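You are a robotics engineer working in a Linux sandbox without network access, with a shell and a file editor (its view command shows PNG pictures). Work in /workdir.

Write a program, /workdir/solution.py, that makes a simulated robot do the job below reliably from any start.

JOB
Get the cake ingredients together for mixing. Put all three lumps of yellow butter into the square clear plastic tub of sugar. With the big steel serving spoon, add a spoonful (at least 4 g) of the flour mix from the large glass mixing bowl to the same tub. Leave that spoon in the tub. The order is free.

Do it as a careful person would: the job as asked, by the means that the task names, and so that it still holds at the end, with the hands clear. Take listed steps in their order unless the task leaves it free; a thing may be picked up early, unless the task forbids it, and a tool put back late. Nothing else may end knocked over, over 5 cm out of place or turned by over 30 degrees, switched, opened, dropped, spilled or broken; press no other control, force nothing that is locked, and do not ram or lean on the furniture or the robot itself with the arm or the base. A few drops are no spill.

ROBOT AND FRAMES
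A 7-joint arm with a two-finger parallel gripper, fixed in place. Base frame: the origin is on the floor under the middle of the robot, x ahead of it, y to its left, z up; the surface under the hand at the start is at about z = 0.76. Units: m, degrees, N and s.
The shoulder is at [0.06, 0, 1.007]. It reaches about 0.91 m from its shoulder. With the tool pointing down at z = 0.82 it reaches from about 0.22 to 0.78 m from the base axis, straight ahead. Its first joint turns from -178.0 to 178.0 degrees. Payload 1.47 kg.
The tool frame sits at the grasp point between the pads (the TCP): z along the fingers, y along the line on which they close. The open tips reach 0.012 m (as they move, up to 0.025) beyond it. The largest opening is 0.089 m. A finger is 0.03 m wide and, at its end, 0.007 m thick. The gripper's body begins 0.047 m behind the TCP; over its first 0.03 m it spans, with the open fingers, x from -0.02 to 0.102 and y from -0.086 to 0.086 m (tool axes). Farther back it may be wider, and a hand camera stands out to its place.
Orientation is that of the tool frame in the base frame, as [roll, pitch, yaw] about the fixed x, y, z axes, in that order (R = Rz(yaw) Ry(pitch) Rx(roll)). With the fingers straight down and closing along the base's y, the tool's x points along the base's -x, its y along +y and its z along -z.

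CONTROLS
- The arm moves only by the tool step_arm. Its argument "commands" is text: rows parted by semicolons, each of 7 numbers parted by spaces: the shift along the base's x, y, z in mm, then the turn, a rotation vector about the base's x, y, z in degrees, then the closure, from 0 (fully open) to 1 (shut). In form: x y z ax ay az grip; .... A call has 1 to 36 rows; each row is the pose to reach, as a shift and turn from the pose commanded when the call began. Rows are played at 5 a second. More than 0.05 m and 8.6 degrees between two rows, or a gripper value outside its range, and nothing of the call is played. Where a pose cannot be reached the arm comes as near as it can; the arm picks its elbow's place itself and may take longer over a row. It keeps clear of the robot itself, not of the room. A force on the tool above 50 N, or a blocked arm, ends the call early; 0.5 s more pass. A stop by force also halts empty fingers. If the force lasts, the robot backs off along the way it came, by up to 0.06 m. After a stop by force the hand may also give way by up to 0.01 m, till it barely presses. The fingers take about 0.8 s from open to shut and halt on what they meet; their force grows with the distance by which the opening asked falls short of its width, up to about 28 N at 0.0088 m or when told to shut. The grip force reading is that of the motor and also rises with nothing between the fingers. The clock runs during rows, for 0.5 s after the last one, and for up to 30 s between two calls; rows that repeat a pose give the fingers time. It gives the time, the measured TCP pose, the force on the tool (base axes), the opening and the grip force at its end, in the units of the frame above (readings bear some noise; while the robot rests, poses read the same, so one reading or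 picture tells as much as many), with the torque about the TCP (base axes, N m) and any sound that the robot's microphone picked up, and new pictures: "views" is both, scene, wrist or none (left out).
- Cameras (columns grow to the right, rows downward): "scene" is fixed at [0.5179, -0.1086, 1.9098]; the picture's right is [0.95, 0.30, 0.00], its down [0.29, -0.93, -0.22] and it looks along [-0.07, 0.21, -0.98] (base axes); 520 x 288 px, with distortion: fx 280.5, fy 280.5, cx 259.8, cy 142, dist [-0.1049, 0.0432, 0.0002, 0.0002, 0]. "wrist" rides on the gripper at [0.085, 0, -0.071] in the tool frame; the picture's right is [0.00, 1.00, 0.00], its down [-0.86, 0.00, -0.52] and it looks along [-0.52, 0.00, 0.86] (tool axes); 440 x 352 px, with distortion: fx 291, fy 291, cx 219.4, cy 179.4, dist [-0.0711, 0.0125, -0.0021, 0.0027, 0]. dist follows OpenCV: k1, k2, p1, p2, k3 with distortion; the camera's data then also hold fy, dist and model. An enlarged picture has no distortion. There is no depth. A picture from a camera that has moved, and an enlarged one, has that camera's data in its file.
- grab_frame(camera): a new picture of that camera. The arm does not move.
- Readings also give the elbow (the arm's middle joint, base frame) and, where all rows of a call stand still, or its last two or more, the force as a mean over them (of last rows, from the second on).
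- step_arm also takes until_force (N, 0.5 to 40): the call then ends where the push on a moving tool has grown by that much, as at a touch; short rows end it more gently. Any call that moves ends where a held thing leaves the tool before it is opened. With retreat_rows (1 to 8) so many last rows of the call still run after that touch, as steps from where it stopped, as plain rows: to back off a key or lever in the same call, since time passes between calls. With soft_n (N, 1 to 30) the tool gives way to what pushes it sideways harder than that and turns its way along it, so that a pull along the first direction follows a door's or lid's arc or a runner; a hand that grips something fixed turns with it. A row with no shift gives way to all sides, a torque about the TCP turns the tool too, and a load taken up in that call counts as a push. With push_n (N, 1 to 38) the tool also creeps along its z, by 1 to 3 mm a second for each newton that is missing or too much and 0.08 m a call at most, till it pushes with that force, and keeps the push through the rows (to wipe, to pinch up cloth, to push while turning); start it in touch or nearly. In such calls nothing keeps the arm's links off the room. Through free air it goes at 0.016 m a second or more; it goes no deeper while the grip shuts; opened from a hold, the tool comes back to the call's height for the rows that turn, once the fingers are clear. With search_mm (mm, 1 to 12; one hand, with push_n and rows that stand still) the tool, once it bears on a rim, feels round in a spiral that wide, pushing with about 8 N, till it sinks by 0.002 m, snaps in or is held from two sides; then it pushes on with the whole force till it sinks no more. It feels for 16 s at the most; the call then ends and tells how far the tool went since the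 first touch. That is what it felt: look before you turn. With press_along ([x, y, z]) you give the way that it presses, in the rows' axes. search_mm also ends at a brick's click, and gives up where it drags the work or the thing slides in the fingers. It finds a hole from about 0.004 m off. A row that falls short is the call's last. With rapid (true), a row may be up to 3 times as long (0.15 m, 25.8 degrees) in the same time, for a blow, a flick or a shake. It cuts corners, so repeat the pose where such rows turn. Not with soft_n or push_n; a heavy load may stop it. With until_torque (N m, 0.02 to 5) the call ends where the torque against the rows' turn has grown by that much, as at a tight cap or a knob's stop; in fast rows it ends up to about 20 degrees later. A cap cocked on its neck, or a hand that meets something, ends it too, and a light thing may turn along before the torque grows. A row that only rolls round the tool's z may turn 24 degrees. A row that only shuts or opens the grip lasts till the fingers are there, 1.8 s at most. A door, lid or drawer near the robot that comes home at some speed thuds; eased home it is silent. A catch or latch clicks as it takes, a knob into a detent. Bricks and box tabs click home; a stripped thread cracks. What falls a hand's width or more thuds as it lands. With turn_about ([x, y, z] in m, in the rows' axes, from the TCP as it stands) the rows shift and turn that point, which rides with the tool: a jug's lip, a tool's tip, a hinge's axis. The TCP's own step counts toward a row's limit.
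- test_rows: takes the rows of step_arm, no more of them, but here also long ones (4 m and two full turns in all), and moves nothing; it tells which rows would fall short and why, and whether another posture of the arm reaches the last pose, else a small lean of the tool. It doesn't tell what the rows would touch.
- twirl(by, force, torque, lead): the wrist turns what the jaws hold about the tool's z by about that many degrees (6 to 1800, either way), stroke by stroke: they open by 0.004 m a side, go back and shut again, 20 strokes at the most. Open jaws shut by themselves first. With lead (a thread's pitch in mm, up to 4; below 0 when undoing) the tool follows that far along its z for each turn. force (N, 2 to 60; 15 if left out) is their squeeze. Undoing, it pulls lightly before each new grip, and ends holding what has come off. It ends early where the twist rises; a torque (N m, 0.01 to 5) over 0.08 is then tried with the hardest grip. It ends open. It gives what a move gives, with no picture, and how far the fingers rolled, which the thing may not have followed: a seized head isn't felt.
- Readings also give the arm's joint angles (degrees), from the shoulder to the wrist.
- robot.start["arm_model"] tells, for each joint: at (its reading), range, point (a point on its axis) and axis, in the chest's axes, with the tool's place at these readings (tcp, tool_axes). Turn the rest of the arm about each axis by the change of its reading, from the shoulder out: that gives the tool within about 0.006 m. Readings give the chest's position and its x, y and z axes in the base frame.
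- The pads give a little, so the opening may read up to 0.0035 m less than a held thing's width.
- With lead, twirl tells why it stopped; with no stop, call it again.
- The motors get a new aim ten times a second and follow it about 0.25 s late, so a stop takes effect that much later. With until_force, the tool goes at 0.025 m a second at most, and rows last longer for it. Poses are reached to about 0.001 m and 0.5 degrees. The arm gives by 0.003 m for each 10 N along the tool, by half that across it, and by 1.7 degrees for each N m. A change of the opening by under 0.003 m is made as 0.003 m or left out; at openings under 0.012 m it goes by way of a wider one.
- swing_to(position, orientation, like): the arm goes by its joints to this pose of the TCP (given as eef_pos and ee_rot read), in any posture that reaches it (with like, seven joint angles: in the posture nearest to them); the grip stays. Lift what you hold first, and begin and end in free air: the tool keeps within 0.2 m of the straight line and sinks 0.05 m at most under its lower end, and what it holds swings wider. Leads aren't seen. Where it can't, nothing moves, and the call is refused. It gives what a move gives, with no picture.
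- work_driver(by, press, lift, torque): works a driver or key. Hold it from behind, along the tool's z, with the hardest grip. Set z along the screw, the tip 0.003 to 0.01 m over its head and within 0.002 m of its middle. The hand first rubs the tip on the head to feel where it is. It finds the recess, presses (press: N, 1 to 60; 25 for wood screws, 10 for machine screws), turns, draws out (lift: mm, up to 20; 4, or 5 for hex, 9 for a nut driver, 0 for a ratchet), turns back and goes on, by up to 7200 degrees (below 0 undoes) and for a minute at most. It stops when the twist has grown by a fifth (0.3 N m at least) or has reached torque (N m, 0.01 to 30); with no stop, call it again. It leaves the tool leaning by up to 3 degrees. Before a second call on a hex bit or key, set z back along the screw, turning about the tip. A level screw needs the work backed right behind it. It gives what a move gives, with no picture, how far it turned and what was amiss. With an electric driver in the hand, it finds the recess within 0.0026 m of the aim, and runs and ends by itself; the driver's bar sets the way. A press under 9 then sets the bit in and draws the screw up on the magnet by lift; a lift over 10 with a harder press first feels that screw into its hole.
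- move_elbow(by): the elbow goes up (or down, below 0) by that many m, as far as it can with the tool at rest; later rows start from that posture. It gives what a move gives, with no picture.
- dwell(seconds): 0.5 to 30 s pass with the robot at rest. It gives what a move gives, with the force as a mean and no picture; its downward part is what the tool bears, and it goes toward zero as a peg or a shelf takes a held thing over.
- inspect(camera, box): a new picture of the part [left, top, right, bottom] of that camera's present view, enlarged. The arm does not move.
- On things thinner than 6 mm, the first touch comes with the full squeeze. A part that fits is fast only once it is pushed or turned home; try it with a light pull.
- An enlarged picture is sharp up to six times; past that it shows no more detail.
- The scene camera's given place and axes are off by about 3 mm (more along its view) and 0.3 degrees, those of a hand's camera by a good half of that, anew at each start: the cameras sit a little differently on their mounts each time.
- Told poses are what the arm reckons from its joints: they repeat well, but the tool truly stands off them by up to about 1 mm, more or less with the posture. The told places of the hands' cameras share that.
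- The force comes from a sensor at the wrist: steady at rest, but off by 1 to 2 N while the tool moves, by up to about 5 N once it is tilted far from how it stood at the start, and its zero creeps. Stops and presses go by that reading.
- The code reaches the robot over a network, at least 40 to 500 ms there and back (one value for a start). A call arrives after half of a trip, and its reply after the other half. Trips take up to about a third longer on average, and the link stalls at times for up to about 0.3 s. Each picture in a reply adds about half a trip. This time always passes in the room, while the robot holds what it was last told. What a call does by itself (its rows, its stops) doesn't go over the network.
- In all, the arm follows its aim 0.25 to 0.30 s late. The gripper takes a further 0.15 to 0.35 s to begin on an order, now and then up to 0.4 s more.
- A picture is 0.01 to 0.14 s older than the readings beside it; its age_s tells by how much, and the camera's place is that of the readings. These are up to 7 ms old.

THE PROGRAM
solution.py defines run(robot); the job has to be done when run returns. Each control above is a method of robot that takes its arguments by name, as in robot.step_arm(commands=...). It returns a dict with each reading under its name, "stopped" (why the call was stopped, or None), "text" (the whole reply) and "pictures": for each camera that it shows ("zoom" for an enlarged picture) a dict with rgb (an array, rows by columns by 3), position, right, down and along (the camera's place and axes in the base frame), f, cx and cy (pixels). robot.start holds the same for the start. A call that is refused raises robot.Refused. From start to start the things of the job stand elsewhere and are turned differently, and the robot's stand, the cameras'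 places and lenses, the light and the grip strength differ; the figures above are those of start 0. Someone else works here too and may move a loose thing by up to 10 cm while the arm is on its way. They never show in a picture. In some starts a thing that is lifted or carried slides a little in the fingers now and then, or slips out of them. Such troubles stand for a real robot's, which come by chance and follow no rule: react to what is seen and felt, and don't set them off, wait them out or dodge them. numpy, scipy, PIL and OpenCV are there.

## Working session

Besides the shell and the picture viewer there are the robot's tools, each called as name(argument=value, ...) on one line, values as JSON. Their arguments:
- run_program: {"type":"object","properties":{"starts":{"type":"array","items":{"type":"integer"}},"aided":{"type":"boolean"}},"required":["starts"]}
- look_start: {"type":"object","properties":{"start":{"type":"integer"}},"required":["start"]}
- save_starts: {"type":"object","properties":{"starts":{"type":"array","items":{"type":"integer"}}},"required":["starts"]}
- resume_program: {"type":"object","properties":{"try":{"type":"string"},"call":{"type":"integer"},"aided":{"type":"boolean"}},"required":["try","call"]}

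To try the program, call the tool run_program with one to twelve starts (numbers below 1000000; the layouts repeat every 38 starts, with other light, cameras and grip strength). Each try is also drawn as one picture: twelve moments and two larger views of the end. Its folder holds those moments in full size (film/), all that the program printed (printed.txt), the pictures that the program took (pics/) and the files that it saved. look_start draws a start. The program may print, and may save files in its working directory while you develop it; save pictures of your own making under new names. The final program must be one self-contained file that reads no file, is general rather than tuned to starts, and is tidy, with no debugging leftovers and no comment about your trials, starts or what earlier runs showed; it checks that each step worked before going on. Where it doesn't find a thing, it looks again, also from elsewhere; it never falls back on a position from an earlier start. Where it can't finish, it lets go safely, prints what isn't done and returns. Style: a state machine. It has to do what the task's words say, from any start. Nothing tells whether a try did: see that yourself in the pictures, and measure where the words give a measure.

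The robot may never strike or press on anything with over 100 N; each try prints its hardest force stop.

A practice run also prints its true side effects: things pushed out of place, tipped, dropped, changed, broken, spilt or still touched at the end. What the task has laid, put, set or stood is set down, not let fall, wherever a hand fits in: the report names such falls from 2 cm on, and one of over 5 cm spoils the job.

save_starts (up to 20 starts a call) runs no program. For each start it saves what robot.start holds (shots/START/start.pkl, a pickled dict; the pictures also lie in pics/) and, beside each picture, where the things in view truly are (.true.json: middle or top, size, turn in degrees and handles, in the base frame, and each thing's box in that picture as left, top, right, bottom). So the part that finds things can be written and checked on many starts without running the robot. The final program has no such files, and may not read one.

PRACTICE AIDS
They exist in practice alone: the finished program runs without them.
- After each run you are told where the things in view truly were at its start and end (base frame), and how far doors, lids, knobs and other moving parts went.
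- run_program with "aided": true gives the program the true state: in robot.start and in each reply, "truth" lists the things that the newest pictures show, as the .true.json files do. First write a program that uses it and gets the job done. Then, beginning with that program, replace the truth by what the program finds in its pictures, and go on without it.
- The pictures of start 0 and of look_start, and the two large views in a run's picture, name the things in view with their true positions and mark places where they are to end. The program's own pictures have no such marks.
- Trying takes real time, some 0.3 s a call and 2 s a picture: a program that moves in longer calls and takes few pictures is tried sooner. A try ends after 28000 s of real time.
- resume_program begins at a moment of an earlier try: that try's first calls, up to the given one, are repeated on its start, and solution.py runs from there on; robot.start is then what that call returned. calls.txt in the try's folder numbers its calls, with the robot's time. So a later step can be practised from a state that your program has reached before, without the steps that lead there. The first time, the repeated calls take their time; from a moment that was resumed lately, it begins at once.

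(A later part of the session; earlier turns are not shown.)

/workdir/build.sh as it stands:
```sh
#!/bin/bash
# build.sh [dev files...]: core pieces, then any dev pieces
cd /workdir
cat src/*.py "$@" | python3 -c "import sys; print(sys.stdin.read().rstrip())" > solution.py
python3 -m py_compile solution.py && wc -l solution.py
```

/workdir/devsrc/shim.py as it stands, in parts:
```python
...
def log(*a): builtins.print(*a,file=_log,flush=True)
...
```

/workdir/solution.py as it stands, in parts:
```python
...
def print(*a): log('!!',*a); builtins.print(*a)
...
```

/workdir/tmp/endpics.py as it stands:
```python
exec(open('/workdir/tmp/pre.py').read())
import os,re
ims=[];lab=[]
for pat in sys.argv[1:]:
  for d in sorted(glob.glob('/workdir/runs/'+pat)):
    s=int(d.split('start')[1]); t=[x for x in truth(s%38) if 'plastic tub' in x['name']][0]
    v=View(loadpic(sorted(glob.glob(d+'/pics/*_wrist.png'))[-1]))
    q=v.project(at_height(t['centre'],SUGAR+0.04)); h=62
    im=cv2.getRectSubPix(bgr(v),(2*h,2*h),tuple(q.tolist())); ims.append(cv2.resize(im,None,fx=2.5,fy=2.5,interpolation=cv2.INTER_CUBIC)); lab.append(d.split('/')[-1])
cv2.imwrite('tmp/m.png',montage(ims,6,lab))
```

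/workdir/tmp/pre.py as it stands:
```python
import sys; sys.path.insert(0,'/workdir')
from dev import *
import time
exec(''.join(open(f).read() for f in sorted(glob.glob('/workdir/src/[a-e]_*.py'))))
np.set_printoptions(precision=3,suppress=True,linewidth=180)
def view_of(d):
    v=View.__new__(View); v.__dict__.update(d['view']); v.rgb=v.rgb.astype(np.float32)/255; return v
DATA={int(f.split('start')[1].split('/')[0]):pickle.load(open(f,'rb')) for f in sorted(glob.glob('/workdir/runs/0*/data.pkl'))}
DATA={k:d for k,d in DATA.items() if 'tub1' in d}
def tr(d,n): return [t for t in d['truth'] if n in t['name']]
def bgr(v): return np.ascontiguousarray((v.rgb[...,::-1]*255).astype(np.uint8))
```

run_program(starts=[139,138,134,141,142,143,144,145,146,147,148,149], aided=false)

```text
start 139: the program ran to its end; ended at 317 s after 149 calls; force stops 0; side effects: none; picture: runs/033_start139/film.png
truly, at the start (base frame, m): butter piece middle [0.463, 0.477, 0.784], turned -105.0 degrees; clear plastic tub middle [0.496, 0.142, 0.831], turned 95.0 degrees; butter piece middle [0.354, 0.315, 0.789], turned 144.0 degrees; butter piece middle [0.632, 0.31, 0.782], turned 132.0 degrees; steel serving spoon middle [0.702, -0.06, 0.833], turned -173.0 degrees; large glass mixing bowl middle [0.654, -0.067, 0.813], turned -90.0 degrees
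truly, at the end (base frame, m): butter piece middle [0.469, 0.162, 0.824], turned -170.0 degrees; clear plastic tub middle [0.495, 0.142, 0.831], turned 95.0 degrees; butter piece middle [0.527, 0.128, 0.803], turned 42.0 degrees; butter piece middle [0.486, 0.161, 0.793], turned 145.0 degrees; steel serving spoon middle [0.513, 0.168, 0.864], turned -128.0 degrees; large glass mixing bowl middle [0.654, -0.067, 0.813], turned -90.0 degrees; salt mill plunger middle [0.718, 0.35, 0.878], slid to -0.0 (shut 0.0, open 0.016); baking powder lid middle [0.794, 0.002, 0.857], turned -105.0 degrees; steel salt mill middle [0.718, 0.35, 0.812], turned -90.0 degrees
truly, parts that move: salt mill plunger slides from 0 (shut) to 16 (open) mm: -0 at the start, -0 to -0 on the way, -0 at the end
Done: the butter, a spoonful of flour and the spoon are in the tub.

start 138: the program ran to its end; ended at 337 s after 149 calls; force stops 0; side effects: none; picture: runs/033_start138/film.png
truly, at the start (base frame, m): butter piece middle [0.341, 0.056, 0.784], turned -122.0 degrees; clear plastic tub middle [0.595, 0.137, 0.831], turned 166.0 degrees; butter piece middle [0.467, 0.323, 0.789], turned 178.0 degrees; butter piece middle [0.448, 0.14, 0.782], turned 43.0 degrees; steel serving spoon middle [0.702, -0.11, 0.833], turned -173.0 degrees; large glass mixing bowl middle [0.654, -0.117, 0.813], turned -90.0 degrees
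truly, at the end (base frame, m): butter piece middle [0.614, 0.111, 0.802], turned -155.0 degrees; clear plastic tub middle [0.596, 0.137, 0.831], turned 165.0 degrees; butter piece middle [0.623, 0.161, 0.802], turned 103.0 degrees; butter piece middle [0.58, 0.135, 0.789], turned -35.0 degrees; steel serving spoon middle [0.612, 0.109, 0.869], turned 120.0 degrees; large glass mixing bowl middle [0.654, -0.117, 0.813], turned -90.0 degrees; salt mill plunger middle [0.718, 0.301, 0.878], slid to -0.0 (shut 0.0, open 0.016); steel salt mill middle [0.718, 0.301, 0.812], turned -90.0 degrees; baking powder lid middle [0.794, -0.048, 0.857], turned -105.0 degrees; strawberry middle [0.776, 0.21, 0.781], turned 8.0 degrees; strawberry middle [0.797, 0.178, 0.78], turned -134.0 degrees; strawberry middle [0.817, 0.164, 0.788], turned -168.0 degrees; strawberry middle [0.794, 0.228, 0.784], turned 71.0 degrees; strawberry middle [0.806, 0.251, 0.797], turned -40.0 degrees; strawberry middle [0.827, 0.225, 0.804], turned 44.0 degrees; strawberry middle [0.814, 0.199, 0.784], turned -62.0 degrees
truly, parts that move: salt mill plunger slides from 0 (shut) to 16 (open) mm: -0 at the start, -0 to -0 on the way, -0 at the end
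grip_lump: the lump is not between the fingers
Done: the butter, a spoonful of flour and the spoon are in the tub.

start 134: the program ran to its end; ended at 344 s after 161 calls; force stops 0; side effects: none; picture: runs/033_start134/film.png
truly, at the start (base frame, m): butter piece middle [0.283, 0.268, 0.784], turned 93.0 degrees; clear plastic tub middle [0.478, 0.186, 0.831], turned -76.0 degrees; butter piece middle [0.422, 0.44, 0.789], turned 33.0 degrees; butter piece middle [0.65, 0.421, 0.782], turned -106.0 degrees; steel serving spoon middle [0.702, -0.01, 0.833], turned -173.0 degrees; large glass mixing bowl middle [0.654, -0.017, 0.813], turned -90.0 degrees; baking powder lid middle [0.794, 0.052, 0.857], turned -105.0 degrees
truly, at the end (base frame, m): butter piece middle [0.485, 0.158, 0.791], turned -157.0 degrees; clear plastic tub middle [0.478, 0.185, 0.831], turned -76.0 degrees; butter piece middle [0.486, 0.211, 0.796], turned -124.0 degrees; butter piece middle [0.447, 0.178, 0.802], turned 92.0 degrees; steel serving spoon middle [0.494, 0.219, 0.875], turned -118.0 degrees; large glass mixing bowl middle [0.654, -0.017, 0.813], turned -90.0 degrees; salt mill plunger middle [0.718, 0.4, 0.878], slid to -0.0 (shut 0.0, open 0.016); baking powder lid middle [0.794, 0.052, 0.857], turned -105.0 degrees; steel salt mill middle [0.718, 0.4, 0.812], turned -90.0 degrees
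truly, parts that move: salt mill plunger slides from 0 (shut) to 16 (open) mm: -0 at the start, -0 to -0 on the way, -0 at the end
Done: the butter, a spoonful of flour and the spoon are in the tub.

start 141: the program ran to its end; ended at 307 s after 150 calls; force stops 0; side effects: none; picture: runs/033_start141/film.png
truly, at the start (base frame, m): butter piece middle [0.552, 0.388, 0.784], turned 87.0 degrees; clear plastic tub middle [0.427, 0.113, 0.831], turned 1.0 degrees; butter piece middle [0.515, 0.445, 0.789], turned 100.0 degrees; butter piece middle [0.429, 0.486, 0.782], turned -180.0 degrees; steel serving spoon middle [0.702, -0.06, 0.833], turned -173.0 degrees; large glass mixing bowl middle [0.654, -0.067, 0.813], turned -90.0 degrees
truly, at the end (base frame, m): butter piece middle [0.439, 0.097, 0.799], turned 136.0 degrees; clear plastic tub middle [0.428, 0.113, 0.831], turned 0.0 degrees; butter piece middle [0.454, 0.136, 0.804], turned 79.0 degrees; butter piece middle [0.404, 0.137, 0.798], turned 133.0 degrees; steel serving spoon middle [0.45, 0.136, 0.867], turned -135.0 degrees; large glass mixing bowl middle [0.654, -0.067, 0.813], turned -90.0 degrees; salt mill plunger middle [0.718, 0.351, 0.878], slid to -0.0 (shut 0.0, open 0.016)
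truly, parts that move: salt mill plunger slides from 0 (shut) to 16 (open) mm: -0 at the start, -0 to -0 on the way, -0 at the end
Done: the butter, a spoonful of flour and the spoon are in the tub.

start 142: the program ran to its end; ended at 368 s after 149 calls; force stops 0; side effects: none; picture: runs/033_start142/film.png
truly, at the start (base frame, m): butter piece middle [0.45, 0.432, 0.784], turned -29.0 degrees; clear plastic tub middle [0.603, 0.242, 0.831], turned -165.0 degrees; butter piece middle [0.544, 0.56, 0.789], turned 76.0 degrees; butter piece middle [0.628, 0.484, 0.782], turned -174.0 degrees; steel serving spoon middle [0.702, -0.01, 0.833], turned -173.0 degrees; large glass mixing bowl middle [0.654, -0.017, 0.813], turned -90.0 degrees
truly, at the end (base frame, m): butter piece middle [0.64, 0.228, 0.809], turned -129.0 degrees; clear plastic tub middle [0.603, 0.242, 0.831], turned -165.0 degrees; butter piece middle [0.609, 0.253, 0.787], turned -50.0 degrees; butter piece middle [0.569, 0.26, 0.814], turned 119.0 degrees; steel serving spoon middle [0.618, 0.268, 0.863], turned -120.0 degrees; large glass mixing bowl middle [0.654, -0.017, 0.813], turned -90.0 degrees; salt mill plunger middle [0.718, 0.401, 0.878], slid to -0.0 (shut 0.0, open 0.016); steel salt mill middle [0.718, 0.401, 0.812], turned -90.0 degrees; baking powder lid middle [0.794, 0.052, 0.857], turned -105.0 degrees; strawberry middle [0.776, 0.31, 0.781], turned 8.0 degrees; strawberry middle [0.797, 0.278, 0.78], turned -134.0 degrees; strawberry middle [0.794, 0.328, 0.784], turned 71.0 degrees; strawberry middle [0.817, 0.264, 0.788], turned -168.0 degrees; strawberry middle [0.806, 0.351, 0.797], turned -40.0 degrees; strawberry middle [0.827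, 0.325, 0.804], turned 44.0 degrees; strawberry middle [0.78, 0.354, 0.781], turned 33.0 degrees
truly, parts that move: salt mill plunger slides from 0 (shut) to 16 (open) mm: -0 at the start, -0 to -0 on the way, -0 at the end
grip_lump: the lump is not between the fingers
Done: the butter, a spoonful of flour and the spoon are in the tub.

start 143: the program ran to its end; ended at 277 s after 134 calls; force stops 0; side effects: none; picture: runs/033_start143/film.png
truly, at the start (base frame, m): butter piece middle [0.268, 0.248, 0.784], turned 29.0 degrees; clear plastic tub middle [0.553, 0.233, 0.831], turned 63.0 degrees; butter piece middle [0.509, 0.6, 0.789], turned 172.0 degrees; butter piece middle [0.557, 0.476, 0.782], turned 151.0 degrees; steel serving spoon middle [0.702, -0.01, 0.833], turned -173.0 degrees; large glass mixing bowl middle [0.654, -0.017, 0.813], turned -90.0 degrees
truly, at the end (base frame, m): butter piece middle [0.541, 0.228, 0.786], turned -170.0 degrees; clear plastic tub middle [0.552, 0.231, 0.831], turned 62.0 degrees; butter piece middle [0.533, 0.226, 0.822], turned 163.0 degrees; butter piece middle [0.589, 0.242, 0.796], turned -179.0 degrees; steel serving spoon middle [0.571, 0.209, 0.871], turned 114.0 degrees; large glass mixing bowl middle [0.654, -0.017, 0.813], turned -90.0 degrees; salt mill plunger middle [0.718, 0.401, 0.878], slid to -0.0 (shut 0.0, open 0.016); steel salt mill middle [0.718, 0.401, 0.812], turned -90.0 degrees; baking powder lid middle [0.794, 0.052, 0.857], turned -105.0 degrees; strawberry middle [0.776, 0.31, 0.781], turned 8.0 degrees; strawberry middle [0.797, 0.278, 0.78], turned -134.0 degrees; strawberry middle [0.794, 0.328, 0.784], turned 71.0 degrees; strawberry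 middle [0.817, 0.264, 0.788], turned -168.0 degrees; strawberry middle [0.78, 0.354, 0.781], turned 33.0 degrees; strawberry middle [0.806, 0.351, 0.797], turned -40.0 degrees; strawberry middle [0.814, 0.299, 0.784], turned -62.0 degrees
truly, parts that move: salt mill plunger slides from 0 (shut) to 16 (open) mm: -0 at the start, -0 to -0 on the way, -0 at the end
Done: the butter, a spoonful of flour and the spoon are in the tub.

start 144: the program ran to its end; ended at 300 s after 134 calls; force stops 0; side effects: none; picture: runs/033_start144/film.png
truly, at the start (base frame, m): butter piece middle [0.541, 0.214, 0.784], turned 78.0 degrees; clear plastic tub middle [0.49, 0.051, 0.831], turned 60.0 degrees; butter piece middle [0.656, 0.136, 0.789], turned 166.0 degrees; butter piece middle [0.57, 0.456, 0.782], turned 162.0 degrees; steel serving spoon middle [0.752, -0.11, 0.833], turned -173.0 degrees; large glass mixing bowl middle [0.704, -0.117, 0.813], turned -90.0 degrees
truly, at the end (base frame, m): butter piece middle [0.468, 0.06, 0.797], turned 104.0 degrees; clear plastic tub middle [0.491, 0.051, 0.831], turned 60.0 degrees; butter piece middle [0.496, 0.024, 0.806], turned -134.0 degrees; butter piece middle [0.509, 0.064, 0.797], turned 107.0 degrees; steel serving spoon middle [0.502, 0.015, 0.876], turned 104.0 degrees; large glass mixing bowl middle [0.704, -0.117, 0.813], turned -90.0 degrees; salt mill plunger middle [0.768, 0.3, 0.878], slid to -0.0 (shut 0.0, open 0.016); baking powder lid middle [0.844, -0.048, 0.857], turned -105.0 degrees
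truly, parts that move: salt mill plunger slides from 0 (shut) to 16 (open) mm: -0 at the start, -0 to -0 on the way, -0 at the end
Done: the butter, a spoonful of flour and the spoon are in the tub.

start 145: the program ran to its end; ended at 334 s after 156 calls; force stops 0; side effects: none; picture: runs/033_start145/film.png
truly, at the start (base frame, m): butter piece middle [0.123, 0.603, 0.784], turned 51.0 degrees; clear plastic tub middle [0.345, 0.61, 0.831], turned -29.0 degrees; butter piece middle [0.016, 0.876, 0.789], turned -89.0 degrees; butter piece middle [0.076, 0.556, 0.782], turned -152.0 degrees; steel serving spoon middle [0.539, 0.525, 0.833], turned -128.0 degrees; large glass mixing bowl middle [0.51, 0.486, 0.813], turned -45.0 degrees
truly, at the end (base frame, m): butter piece middle [0.31, 0.598, 0.815], turned 152.0 degrees; clear plastic tub middle [0.344, 0.61, 0.831], turned -28.0 degrees; butter piece middle [0.349, 0.619, 0.79], turned -82.0 degrees; butter piece middle [0.335, 0.648, 0.816], turned -146.0 degrees; steel serving spoon middle [0.334, 0.64, 0.869], turned -72.0 degrees; large glass mixing bowl middle [0.51, 0.486, 0.813], turned -45.0 degrees; salt mill plunger middle [0.259, 0.826, 0.878], slid to -0.0 (shut 0.0, open 0.016); baking powder lid middle [0.56, 0.634, 0.857], turned -60.0 degrees; white baking powder tub middle [0.56, 0.634, 0.81], turned -60.0 degrees; steel salt mill middle [0.259, 0.826, 0.812], turned -45.0 degrees; strawberry middle [0.364, 0.803, 0.781], turned 53.0 degrees; strawberry middle [0.426, 0.8, 0.788], turned -123.0 degrees; gold butter wrapper middle [0.493, 0.707, 0.788], turned -67.0 degrees; strawberry middle [0.402, 0.795, 0.78], turned -89.0 degrees; strawberry middle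 [0.399, 0.823, 0.784], turned -17.0 degrees; strawberry middle [0.43, 0.84, 0.804], turned -63.0 degrees
truly, parts that move: salt mill plunger slides from 0 (shut) to 16 (open) mm: -0 at the start, -0 to -0 on the way, -0 at the end
grip_lump: the lump is not between the fingers
Done: the butter, a spoonful of flour and the spoon are in the tub.

start 146: the program ran to its end; ended at 412 s after 174 calls; force stops 0; side effects: none; picture: runs/033_start146/film.png
truly, at the start (base frame, m): butter piece middle [0.453, 0.318, 0.784], turned -23.0 degrees; clear plastic tub middle [0.576, 0.174, 0.831], turned -163.0 degrees; butter piece middle [0.586, 0.577, 0.789], turned 117.0 degrees; butter piece middle [0.614, 0.29, 0.782], turned -132.0 degrees; steel serving spoon middle [0.752, -0.06, 0.833], turned -173.0 degrees; large glass mixing bowl middle [0.704, -0.067, 0.813], turned -90.0 degrees
truly, at the end (base frame, m): butter piece middle [0.594, 0.201, 0.805], turned -45.0 degrees; clear plastic tub middle [0.576, 0.174, 0.831], turned -163.0 degrees; butter piece middle [0.568, 0.164, 0.789], turned 66.0 degrees; butter piece middle [0.603, 0.16, 0.809], turned -156.0 degrees; steel serving spoon middle [0.592, 0.205, 0.872], turned -118.0 degrees; large glass mixing bowl middle [0.704, -0.067, 0.813], turned -90.0 degrees; salt mill plunger middle [0.768, 0.35, 0.878], slid to -0.0 (shut 0.0, open 0.016); steel salt mill middle [0.768, 0.35, 0.812], turned -90.0 degrees; baking powder lid middle [0.844, 0.002, 0.857], turned -105.0 degrees; strawberry middle [0.826, 0.26, 0.781], turned 8.0 degrees; strawberry middle [0.847, 0.228, 0.78], turned -134.0 degrees; strawberry middle [0.844, 0.278, 0.784], turned 71.0 degrees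; strawberry middle [0.83, 0.304, 0.781], turned 33.0 degrees; strawberry middle [0.867, 0.214, 0.788], turned -168.0 degrees; strawberry middle [0.857, 0.301, 0.797], turned -40.0 degrees; strawberry middle [0.864, 0.249, 0.784], turned -62.0 degrees
truly, parts that move: salt mill plunger slides from 0 (shut) to 16 (open) mm: -0 at the start, -0 to -0 on the way, -0 at the end; kitchen scale tare button slides from 0 (shut) to 2 (open) mm: -0 at the start, -0 to -0 on the way, -0 at the end
carry_lump: the held thing slipped out of the fingers
Done: the butter, a spoonful of flour and the spoon are in the tub.

start 147: the program ran to its end; ended at 284 s after 143 calls; force stops 0; side effects: none; picture: runs/033_start147/film.png
truly, at the start (base frame, m): butter piece middle [0.623, 0.392, 0.784], turned 17.0 degrees; clear plastic tub middle [0.517, 0.232, 0.831], turned 96.0 degrees; butter piece middle [0.504, 0.35, 0.789], turned -37.0 degrees; butter piece middle [0.655, 0.15, 0.782], turned -136.0 degrees; steel serving spoon middle [0.702, -0.06, 0.833], turned -173.0 degrees; large glass mixing bowl middle [0.654, -0.067, 0.813], turned -90.0 degrees
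truly, at the end (base frame, m): butter piece middle [0.483, 0.254, 0.803], turned 12.0 degrees; clear plastic tub middle [0.517, 0.232, 0.831], turned 96.0 degrees; butter piece middle [0.514, 0.211, 0.788], turned -34.0 degrees; butter piece middle [0.538, 0.263, 0.798], turned -18.0 degrees; steel serving spoon middle [0.539, 0.261, 0.874], turned -129.0 degrees; large glass mixing bowl middle [0.654, -0.067, 0.813], turned -90.0 degrees; salt mill plunger middle [0.718, 0.35, 0.878], slid to -0.0 (shut 0.0, open 0.016); steel salt mill middle [0.718, 0.35, 0.812], turned -90.0 degrees; strawberry middle [0.776, 0.26, 0.781], turned 8.0 degrees; strawberry middle [0.78, 0.304, 0.781], turned 33.0 degrees; strawberry middle [0.794, 0.278, 0.784], turned 71.0 degrees; strawberry middle [0.807, 0.301, 0.797], turned -40.0 degrees; strawberry middle [0.797, 0.228, 0.78], turned -134.0 degrees; strawberry middle [0.827, 0.275, 0.804], turned 44.0 degrees; strawberry middle [0.814, 0.249, 0.784], turned -62.0 degrees; strawberry middle [0.817, 0.214, 0.788], turned -168.0 degrees
truly, parts that move: salt mill plunger slides from 0 (shut) to 16 (open) mm: -0 at the start, -0 to -0 on the way, -0 at the end
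carry_lump: the held thing slipped out of the fingers
Done: the butter, a spoonful of flour and the spoon are in the tub.

start 148: the program ran to its end; ended at 283 s after 139 calls; force stops 0; side effects: none; picture: runs/033_start148/film.png
truly, at the start (base frame, m): butter piece middle [0.598, 0.402, 0.784], turned -29.0 degrees; clear plastic tub middle [0.678, 0.144, 0.831], turned 112.0 degrees; butter piece middle [0.602, 0.478, 0.789], turned 23.0 degrees; butter piece middle [0.596, 0.298, 0.782], turned 64.0 degrees; steel serving spoon middle [0.752, -0.06, 0.833], turned -173.0 degrees; large glass mixing bowl middle [0.704, -0.067, 0.813], turned -90.0 degrees
truly, at the end (base frame, m): butter piece middle [0.704, 0.126, 0.811], turned -21.0 degrees; clear plastic tub middle [0.677, 0.143, 0.831], turned 112.0 degrees; butter piece middle [0.686, 0.166, 0.793], turned -103.0 degrees; butter piece middle [0.664, 0.119, 0.795], turned 94.0 degrees; steel serving spoon middle [0.691, 0.181, 0.879], turned -112.0 degrees; large glass mixing bowl middle [0.704, -0.067, 0.813], turned -90.0 degrees; salt mill plunger middle [0.768, 0.35, 0.878], slid to -0.0 (shut 0.0, open 0.016); baking powder lid middle [0.844, 0.002, 0.857], turned -105.0 degrees; steel salt mill middle [0.768, 0.35, 0.812], turned -90.0 degrees; strawberry middle [0.826, 0.26, 0.781], turned 8.0 degrees; strawberry middle [0.867, 0.214, 0.788], turned -168.0 degrees; white baking powder tub middle [0.844, 0.002, 0.81], turned -105.0 degrees; strawberry middle [0.847, 0.228, 0.78], turned -134.0 degrees; gold butter wrapper middle [0.848, 0.101, 0.788], turned -112.0 degrees; strawberry middle [0.898, 0.24, 0.804], turned -108.0 degrees; strawberry middle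 [0.864, 0.249, 0.784], turned -62.0 degrees
truly, parts that move: salt mill plunger slides from 0 (shut) to 16 (open) mm: -0 at the start, -0 to -0 on the way, -0 at the end
Done: the butter, a spoonful of flour and the spoon are in the tub.

start 149: the program ran to its end; ended at 305 s after 144 calls; force stops 0; side effects: none; picture: runs/033_start149/film.png
truly, at the start (base frame, m): butter piece middle [0.393, 0.229, 0.784], turned 121.0 degrees; clear plastic tub middle [0.468, 0.021, 0.831], turned -72.0 degrees; butter piece middle [0.586, 0.208, 0.789], turned 132.0 degrees; butter piece middle [0.72, 0.19, 0.782], turned -94.0 degrees; steel serving spoon middle [0.652, -0.31, 0.833], turned -173.0 degrees; large glass mixing bowl middle [0.604, -0.317, 0.813], turned -90.0 degrees
truly, at the end (base frame, m): butter piece middle [0.495, 0.025, 0.797], turned 59.0 degrees; clear plastic tub middle [0.469, 0.022, 0.831], turned -73.0 degrees; butter piece middle [0.461, 0.002, 0.809], turned 130.0 degrees; butter piece middle [0.449, 0.035, 0.794], turned -114.0 degrees; steel serving spoon middle [0.453, -0.011, 0.873], turned 64.0 degrees; large glass mixing bowl middle [0.604, -0.317, 0.813], turned -90.0 degrees; salt mill plunger middle [0.668, 0.1, 0.878], slid to -0.0 (shut 0.0, open 0.016); steel salt mill middle [0.668, 0.1, 0.812], turned -90.0 degrees; strawberry middle [0.726, 0.01, 0.781], turned 8.0 degrees; strawberry middle [0.73, 0.054, 0.781], turned 33.0 degrees; strawberry middle [0.756, 0.051, 0.797], turned -40.0 degrees; strawberry middle [0.744, 0.028, 0.784], turned 71.0 degrees; strawberry middle [0.747, -0.022, 0.78], turned -134.0 degrees; strawberry middle [0.777, 0.025, 0.804], turned 44.0 degrees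; strawberry middle [0.764, -0.001, 0.784], turned -62.0 degrees; strawberry middle [0.756, 0.078, 0.78], turned -70.0 degrees
truly, parts that move: salt mill plunger slides from 0 (shut) to 16 (open) mm: -0 at the start, -0 to -0 on the way, -0 at the end
Done: the butter, a spoonful of flour and the spoon are in the tub.
```

```bash
cd /workdir && cp -r src tmp/src_033 && python3 tmp/endpics.py '033*' && for s in 146 147; do grep -n "STATE\|!!\|>>" runs/033_start$s/log.txt | awk '{printf "%s ", $2} END {print ""}'; grep -B4 -A14 '!! carry' runs/033_start$s/log.txt | cut -c1-220; done
```

```text
survey size_up_lump grip_lump carry_lump release_lump survey size_up_lump grip_lump carry_lump carry_lump: recover survey size_up_lump grip_lump carry_lump release_lump survey size_up_lump grip_lump carry_lump release_lump survey size_up_spoon grip_spoon scoop level_spoon carry_spoon pour leave_spoon check Done: 
  72 step_arm t163.6 p[0.6141, 0.2958, 0.8488] rot[-179.9, 29.9, 85.7] F[-1.2, 0.6, -0.1] gap 0.0397 sq 8.5 ask 0.0369 q[36, 60, 2, 46, -24, 95, -46] 
   -> 
STATE carry_lump cpu 18.0
  73 step_arm t167.7 p[0.597, 0.2867, 0.9426] rot[180.0, 29.9, 85.7] F[-1.2, 0.4, 0.2] gap 0.0356 sq 0.0 ask 0.0369 q[36, 51, 2, 46, -24, 103, -49] stopped in row 4: the held thing left the tool
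!! carry_lump: the held thing slipped out of the fingers
STATE recover cpu 20.3
  74 dwell t169.6 p[0.597, 0.2867, 0.9425] rot[-179.9, 29.9, 85.7] F[-1.33, 0.48, 0.16] M[-0.03, -0.18, 0.1] gap 0.0356 sq 0.1 q[36, 51, 2, 46, -24, 103, -49] 
  75 step_arm t171.3 p[0.597, 0.2867, 0.9425] rot[-179.9, 29.9, 85.7] F[-1.4, 0.6, 0.1] gap 0.0464 sq 0.1 ask 0.0466 q[36, 51, 2, 46, -24, 103, -49] 
  76 step_arm t173.2 p[0.597, 0.2867, 0.9639] rot[-179.9, 29.9, 85.7] F[-0.9, 0.5, 0.2] gap 0.0464 sq 0.0 ask 0.0466 q[37, 53, 2, 40, -24, 107, -50] 
   -> 
STATE survey cpu 20.3
  77 step_arm t179.3 p[0.2831, -0.3555, 1.1003] rot[-179.9, -10.0, -58.0] F[-0.5, 0.0, -0.2] gap 0.0464 sq 0.1 ask 0.0466 q[-24, -22, -28, 117, -12, 73, 10] 
  78 swing_to t181.1 p[0.2838, -0.3553, 1.1] rot[-179.9, -10.0, -57.9] F[-0.8, 0.1, -0.1] gap 0.0464 sq 0.1 q[-56, -19, -2, 117, -1, 72, 1] 
  79 grab_frame scene
  80 inspect scene
  81 inspect scene
   -> (Tub(centre=array([0.578, 0.17 , 0.902]), yaw=np.float64(17.30422467146218)), array([ 0.706, -0.07 ,  0.866]), array([0.455, 0.31 , 0.784]), 105)
STATE size_up_lump cpu 22.5
  82 step_arm t191.1 p[0.4594, 0.3135, 1.0098] rot[-179.9, -19.9, 37.9] F[0.2, 0.4, -0.3] gap 0.0888 sq 0.1 ask 0.0888 q[-9, -11, 45, 125, 12, 44, -9] 
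survey size_up_lump grip_lump carry_lump carry_lump: recover carry_lump release_lump survey size_up_lump grip_lump carry_lump release_lump survey size_up_lump grip_lump carry_lump release_lump survey size_up_spoon grip_spoon scoop level_spoon carry_spoon pour leave_spoon check Done: 
  31 step_arm t60.6 p[0.5046, 0.3527, 0.8483] rot[179.7, 29.9, 121.7] F[-0.2, -0.5, -0.6] gap 0.0503 sq 5.1 ask 0.0488 q[44, 33, 6, 94, -35, 67, -55] 
   -> 
STATE carry_lump cpu 8.1
  32 step_arm t64.6 p[0.5137, 0.289, 0.9897] rot[179.8, 14.4, 84.9] F[0.2, -0.4, -0.2] gap 0.0495 sq 4.1 ask 0.0488 q[34, 20, 4, 86, -12, 84, -45] stopped in row 11: the held thing left the tool
!! carry_lump: the held thing slipped out of the fingers
STATE recover cpu 9.4
  33 dwell t66.2 p[0.5137, 0.2891, 0.9895] rot[179.7, 14.5, 85.0] F[0.01, -0.36, -0.23] M[0.08, -0.03, -0.01] gap 0.0495 sq 4.4 q[34, 20, 4, 86, -12, 84, -45] 
   -> 
STATE carry_lump cpu 9.4
  34 step_arm t69.5 p[0.5135, 0.2326, 0.9898] rot[-179.8, 0.2, 51.0] F[0.0, -0.1, -0.7] gap 0.0495 sq 4.1 ask 0.0488 q[28, 7, -1, 105, 0, 69, -24] 
  35 grab_frame wrist
   -> Tub(centre=array([0.515, 0.232, 0.902]), yaw=np.float64(5.780857545399513))
STATE release_lump cpu 11.6
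  36 step_arm t72.7 p[0.514, 0.2307, 0.9519] rot[-179.9, 0.2, 50.6] F[-0.2, -0.2, -0.4] gap 0.0495 sq 4.1 ask 0.0488 q[28, 8, -1, 109, 0, 63, -24] 
  37 step_arm t76.8 p[0.5134, 0.2303, 0.8693] rot[-179.9, 0.2, 50.6] F[0.0, 0.0, -0.6] gap 0.0495 sq 4.6 ask 0.0488 q[28, 14, -1, 116, 0, 50, -24] 
  38 step_arm t78.0 p[0.5134, 0.2303, 0.8694] rot[-179.9, 0.2, 50.6] F[0.1, -0.1, 0.0] gap 0.0605 sq 0.1 ask 0.0605 q[28, 14, -1, 116, 0, 50, -24] 
  39 step_arm t80.7 p[0.5138, 0.2305, 0.9901] rot[-179.9, 0.2, 50.6] F[0.1, 0.1, -0.1] gap 0.0605 sq 0.0 ask 0.0605 q[27, 7, 0, 105, 0, 69, -24] 
  40 grab_frame wrist
   -> 
```

View /workdir/tmp/m.png

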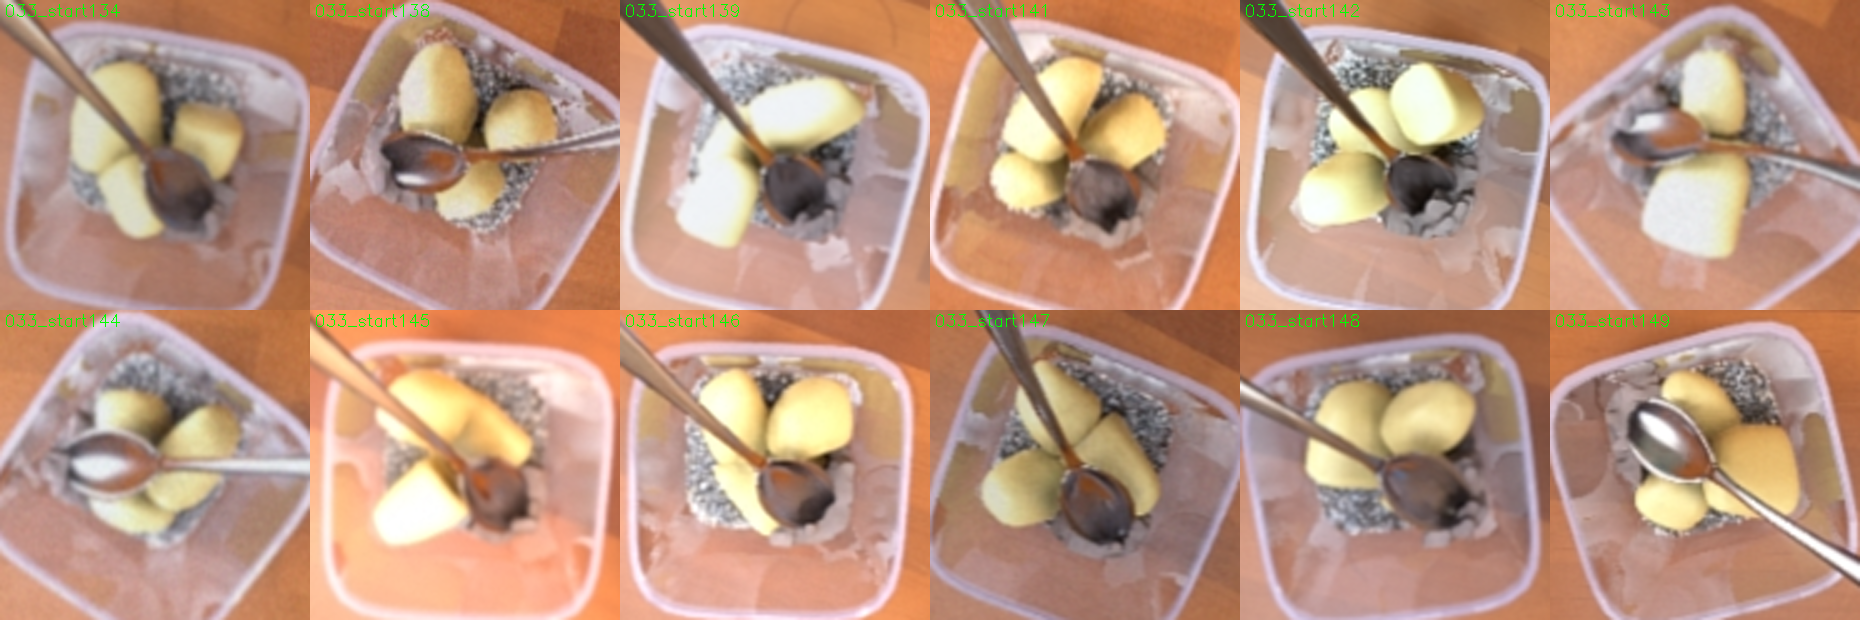

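```bash
cd /workdir && cat devsrc/weigh.py; grep -l "WEIGH\|weigh\| g\b" runs/*/log.txt runs/*/printed.txt 2>/dev/null | head -40; grep -h -i "weigh\|gram" runs/*/log.txt runs/*/printed.txt | head -40
```

```text
def SETUP(job):
    global SETTLE
    job.lumps_in=3
    k=int(1e4*job.robot.start['pictures']['scene']['rgb'].mean())%4
    SETTLE=(14,24,30,36)[k]; builtins.print('SETTLE',SETTLE)
def _stop(self): builtins.print('tilt',self.hold.spoon(self.arm.pose).tilt); return None
Job.pour=_stop
runs/018_start10/log.txt
runs/018_start3/log.txt
runs/018_start6/log.txt
runs/018_start9/log.txt
runs/019_start11/log.txt
runs/019_start12/log.txt
runs/019_start13/log.txt
runs/019_start14/log.txt
runs/019_start15/log.txt
runs/019_start16/log.txt
runs/019_start17/log.txt
runs/019_start18/log.txt
runs/019_start19/log.txt
runs/019_start31/log.txt
runs/019_start37/log.txt
runs/019_start5/log.txt
runs/018_start10/printed.txt
runs/018_start3/printed.txt
runs/018_start6/printed.txt
runs/018_start9/printed.txt
runs/019_start11/printed.txt
runs/019_start12/printed.txt
runs/019_start13/printed.txt
runs/019_start14/printed.txt
runs/019_start15/printed.txt
runs/019_start16/printed.txt
runs/019_start17/printed.txt
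runs/019_start18/printed.txt
runs/019_start19/printed.txt
runs/019_start31/printed.txt
runs/019_start37/printed.txt
runs/019_start5/printed.txt
```

```bash
cd /workdir && for d in runs/018_start10 runs/019_start11 runs/019_start12; do echo $d; cat $d/printed.txt | cut -c1-250 | head; grep -h dwell $d/log.txt | cut -c1-200 | head -8; done; grep -l SETTLE runs/*/printed.txt | tr '\n' ' '; ls runs/033_start141
```

```text
runs/018_start10
Done: the butter, about 13 g of flour and the spoon are in the tub.
  128 dwell t250.4 p[0.4765, 0.2797, 0.9625] rot[-179.8, -7.0, 99.7] F[0.03, 0.21, -0.53] M[-0.01, 0.03, 0.0] gap 0.0087 sq 28.3 q[6, 5, 26, 113, 5, 60, -70] 
  129 dwell t255.1 p[0.4765, 0.2797, 0.9625] rot[-179.8, -7.0, 99.7] F[0.03, 0.26, -0.51] M[0.0, 0.05, 0.0] gap 0.0087 sq 27.9 q[6, 5, 26, 113, 5, 60, -70] 
  131 dwell t261.1 p[0.4879, 0.2104, 0.9687] rot[179.8, -61.1, 99.9] F[0.18, 0.21, -0.43] M[0.01, 0.13, -0.04] gap 0.0087 sq 28.0 q[-12, 8, 15, 123, 61, 76, -128] 
  133 dwell t266.4 p[0.477, 0.2799, 0.9629] rot[179.9, -7.1, 99.7] F[0.21, 0.35, -0.36] M[-0.03, 0.05, 0.0] gap 0.0087 sq 28.1 q[6, 5, 26, 113, 5, 60, -70] 
  134 dwell t271.0 p[0.477, 0.2799, 0.9629] rot[179.9, -7.1, 99.7] F[0.19, 0.33, -0.38] M[-0.03, 0.05, 0.0] gap 0.0087 sq 27.9 q[6, 5, 26, 113, 5, 60, -70] 
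runs/019_start11
Done: the butter, about 10 g of flour and the spoon are in the tub.
  20 dwell t45.4 p[0.6093, 0.2637, 0.9661] rot[179.6, -48.7, -57.0] F[-0.4, 0.11, -0.79] M[-0.1, -0.01, -0.02] gap 0.0083 sq 27.8 q[57, 33, -20, 84, -39, 75, 110] 
runs/019_start12
Done: the butter, about 10 g of flour and the spoon are in the tub.
  20 dwell t44.8 p[0.6065, 0.0807, 0.9657] rot[-179.7, -52.8, -79.7] F[-0.05, -0.04, -0.17] M[0.01, -0.01, 0.02] gap 0.009 sq 27.5 q[43, 27, -20, 94, -43, 80, 120] 
runs/027_start0/printed.txt runs/027_start1/printed.txt runs/027_start103/printed.txt runs/027_start107/printed.txt runs/027_start2/printed.txt runs/027_start3/printed.txt runs/027_start31/printed.txt runs/027_start34/printed.txt runs/027_start37/printed.txt runs/027_start4/printed.txt runs/027_start69/printed.txt runs/027_start72/printed.txt calls.txt
film
film.png
log.txt
pics
printed.txt
solution.py
```

```bash
cd /workdir && ./build.sh && python3 - <<'E'
import ast,re,collections
s=open('solution.py').read(); t=ast.parse(s)
names=set()
for n in ast.walk(t):
    if isinstance(n,(ast.FunctionDef,ast.ClassDef)): names.add(n.name)
    if isinstance(n,ast.Name) and isinstance(n.ctx,ast.Store): names.add(n.id)
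    if isinstance(n,ast.Attribute) and isinstance(n.ctx,ast.Store): names.add(n.attr)
    if isinstance(n,(ast.Import,ast.ImportFrom)): names|={a.asname or a.name for a in n.names}
use=collections.Counter()
for n in ast.walk(t):
    if isinstance(n,ast.Name) and isinstance(n.ctx,ast.Load): use[n.id]+=1
    if isinstance(n,ast.Attribute) and isinstance(n.ctx,ast.Load): use[n.attr]+=1
print('unused',[n for n in names if not use[n]])
for f in ast.walk(t):
    if isinstance(f,ast.FunctionDef):
        st={n.id for n in ast.walk(f) if isinstance(n,ast.Name) and isinstance(n.ctx,ast.Store)}|{a.arg for a in f.args.args}
        ld={n.id for n in ast.walk(f) if isinstance(n,ast.Name) and isinstance(n.ctx,ast.Load)}
        if st-ld-{'_','self','cls'}: print(f.name,st-ld)
print([ (i+1,len(l)) for i,l in enumerate(s.split('\n')) if len(l)>120])
print([l for l in s.split('\n') if '#' in l])
E
```

```text
1524 solution.py
unused ['Counter', '__init__', '_']
[(430, 122), (489, 126), (876, 123), (907, 124), (908, 131), (1055, 124), (1063, 125), (1199, 121), (1222, 126), (1246, 122), (1344, 124), (1412, 121)]
['TRAVEL = TABLE + 0.23  # height of the TCP at which a held lump clears the tub and the spoon', 'REACH = 0.98  # nothing farther from the base axis can be picked up', 'JAW_ROOM = 0.024  # how much wider than a lump the jaws stand as they go round it', 'RELEASE_ROOM = 0.011  # how much they open to let go of it', 'TOUCH, SLACK, FIRM, IDEAL, CRUSHING = 0.45, 3.6, 6.0, 8.3, 11.0  # squeezes on butter, in N', 'BUTTER_STIFFNESS = 1750.0  # N of squeeze for each m by which the jaws are asked to close', "SPOON_GAP = 0.03  # their opening round the spoon's handle", "CARRY = TUB_RIM + 0.055  # height at which the spoon's head is carried", 'LEVEL = 2.0  # tilt at which the spoon carries flour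 over the table', 'SCOOPED = 5.0  # its tilt as it comes out of the flour', 'SETTLE = 22.0  # tilt at which loose flour drops off over the bowl', 'STEEP = 24.0  # tilt beyond which the rest is not safe over the table', 'SPILLING = 40.0  # tilt beyond which too little of it may be left', "CAMERA_PITCH = 31.0  # the wrist camera looks this far back from the tool's z", '# ---------------------------------------------------------------- geometry', '# ---------------------------------------------------------------- the things', '# ---------------------------------------------------------------- the arm', '    STRETCHED = 34.0  # least angle of the elbow that leaves some reach in hand', '    LEAST_STEP = 0.0032  # of the jaws', '# ---------------------------------------------------------------- seeing', '# ---------------------------------------------------------------- planning', '# ---------------------------------------------------------------- the job', '    MOST_MISSES = 4  # at one place of a lump', '        self.held = None  # points on the lump in the fingers, in tool axes', '        self.hold = None  # how the spoon sits in the fingers', '        self.missed = []  # places where a lump could not be taken, once for each time', '        self.slipped = False  # a lump has left the fingers, and it may have fallen into the tub', '    # -------- looking round', '    # -------- the butter', '    # -------- the flour and the spoon', '    # -------- when a step has failed']
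```

```bash
cd /workdir && python3 - <<'E'
import glob,re
same=[];grew=[]
for f in sorted(glob.glob('runs/02[4-9]*/log.txt')+glob.glob('runs/03*/log.txt')):
    st=None; last=None; rel=False
    for l in open(f):
        if l.startswith('STATE'):
            st=l.split()[1]; rel|=st=='release_lump'
        if st=='survey' and l.startswith('   -> (Tub'):
            n=int(re.findall(r'(\d+)\)\s*$',l)[0])
            if last is not None: (grew if rel else same).append((n-last,f[5:17]))
            last=n; rel=False
print(sorted(same)[:5],sorted(same)[-8:],len(same)); print(sorted(grew)[:12],len(grew))
E
```

```text
[(-3, '028_start111'), (-2, '024_start104'), (-2, '024_start106'), (-1, '024_start102'), (-1, '024_start107')] [(2, '028_start106'), (2, '030_start117'), (2, '030_start117'), (2, '032_start139'), (2, '032_start139'), (3, '024_start104'), (3, '024_start107'), (3, '024_start107')] 69
[(1, '033_start145'), (8, '032_start137'), (11, '028_start107'), (18, '033_start139'), (25, '024_start102'), (27, '028_start110'), (27, '032_start139'), (28, '024_start99/'), (28, '033_start139'), (30, '024_start105'), (31, '029_start107'), (31, '032_start130')] 182
```

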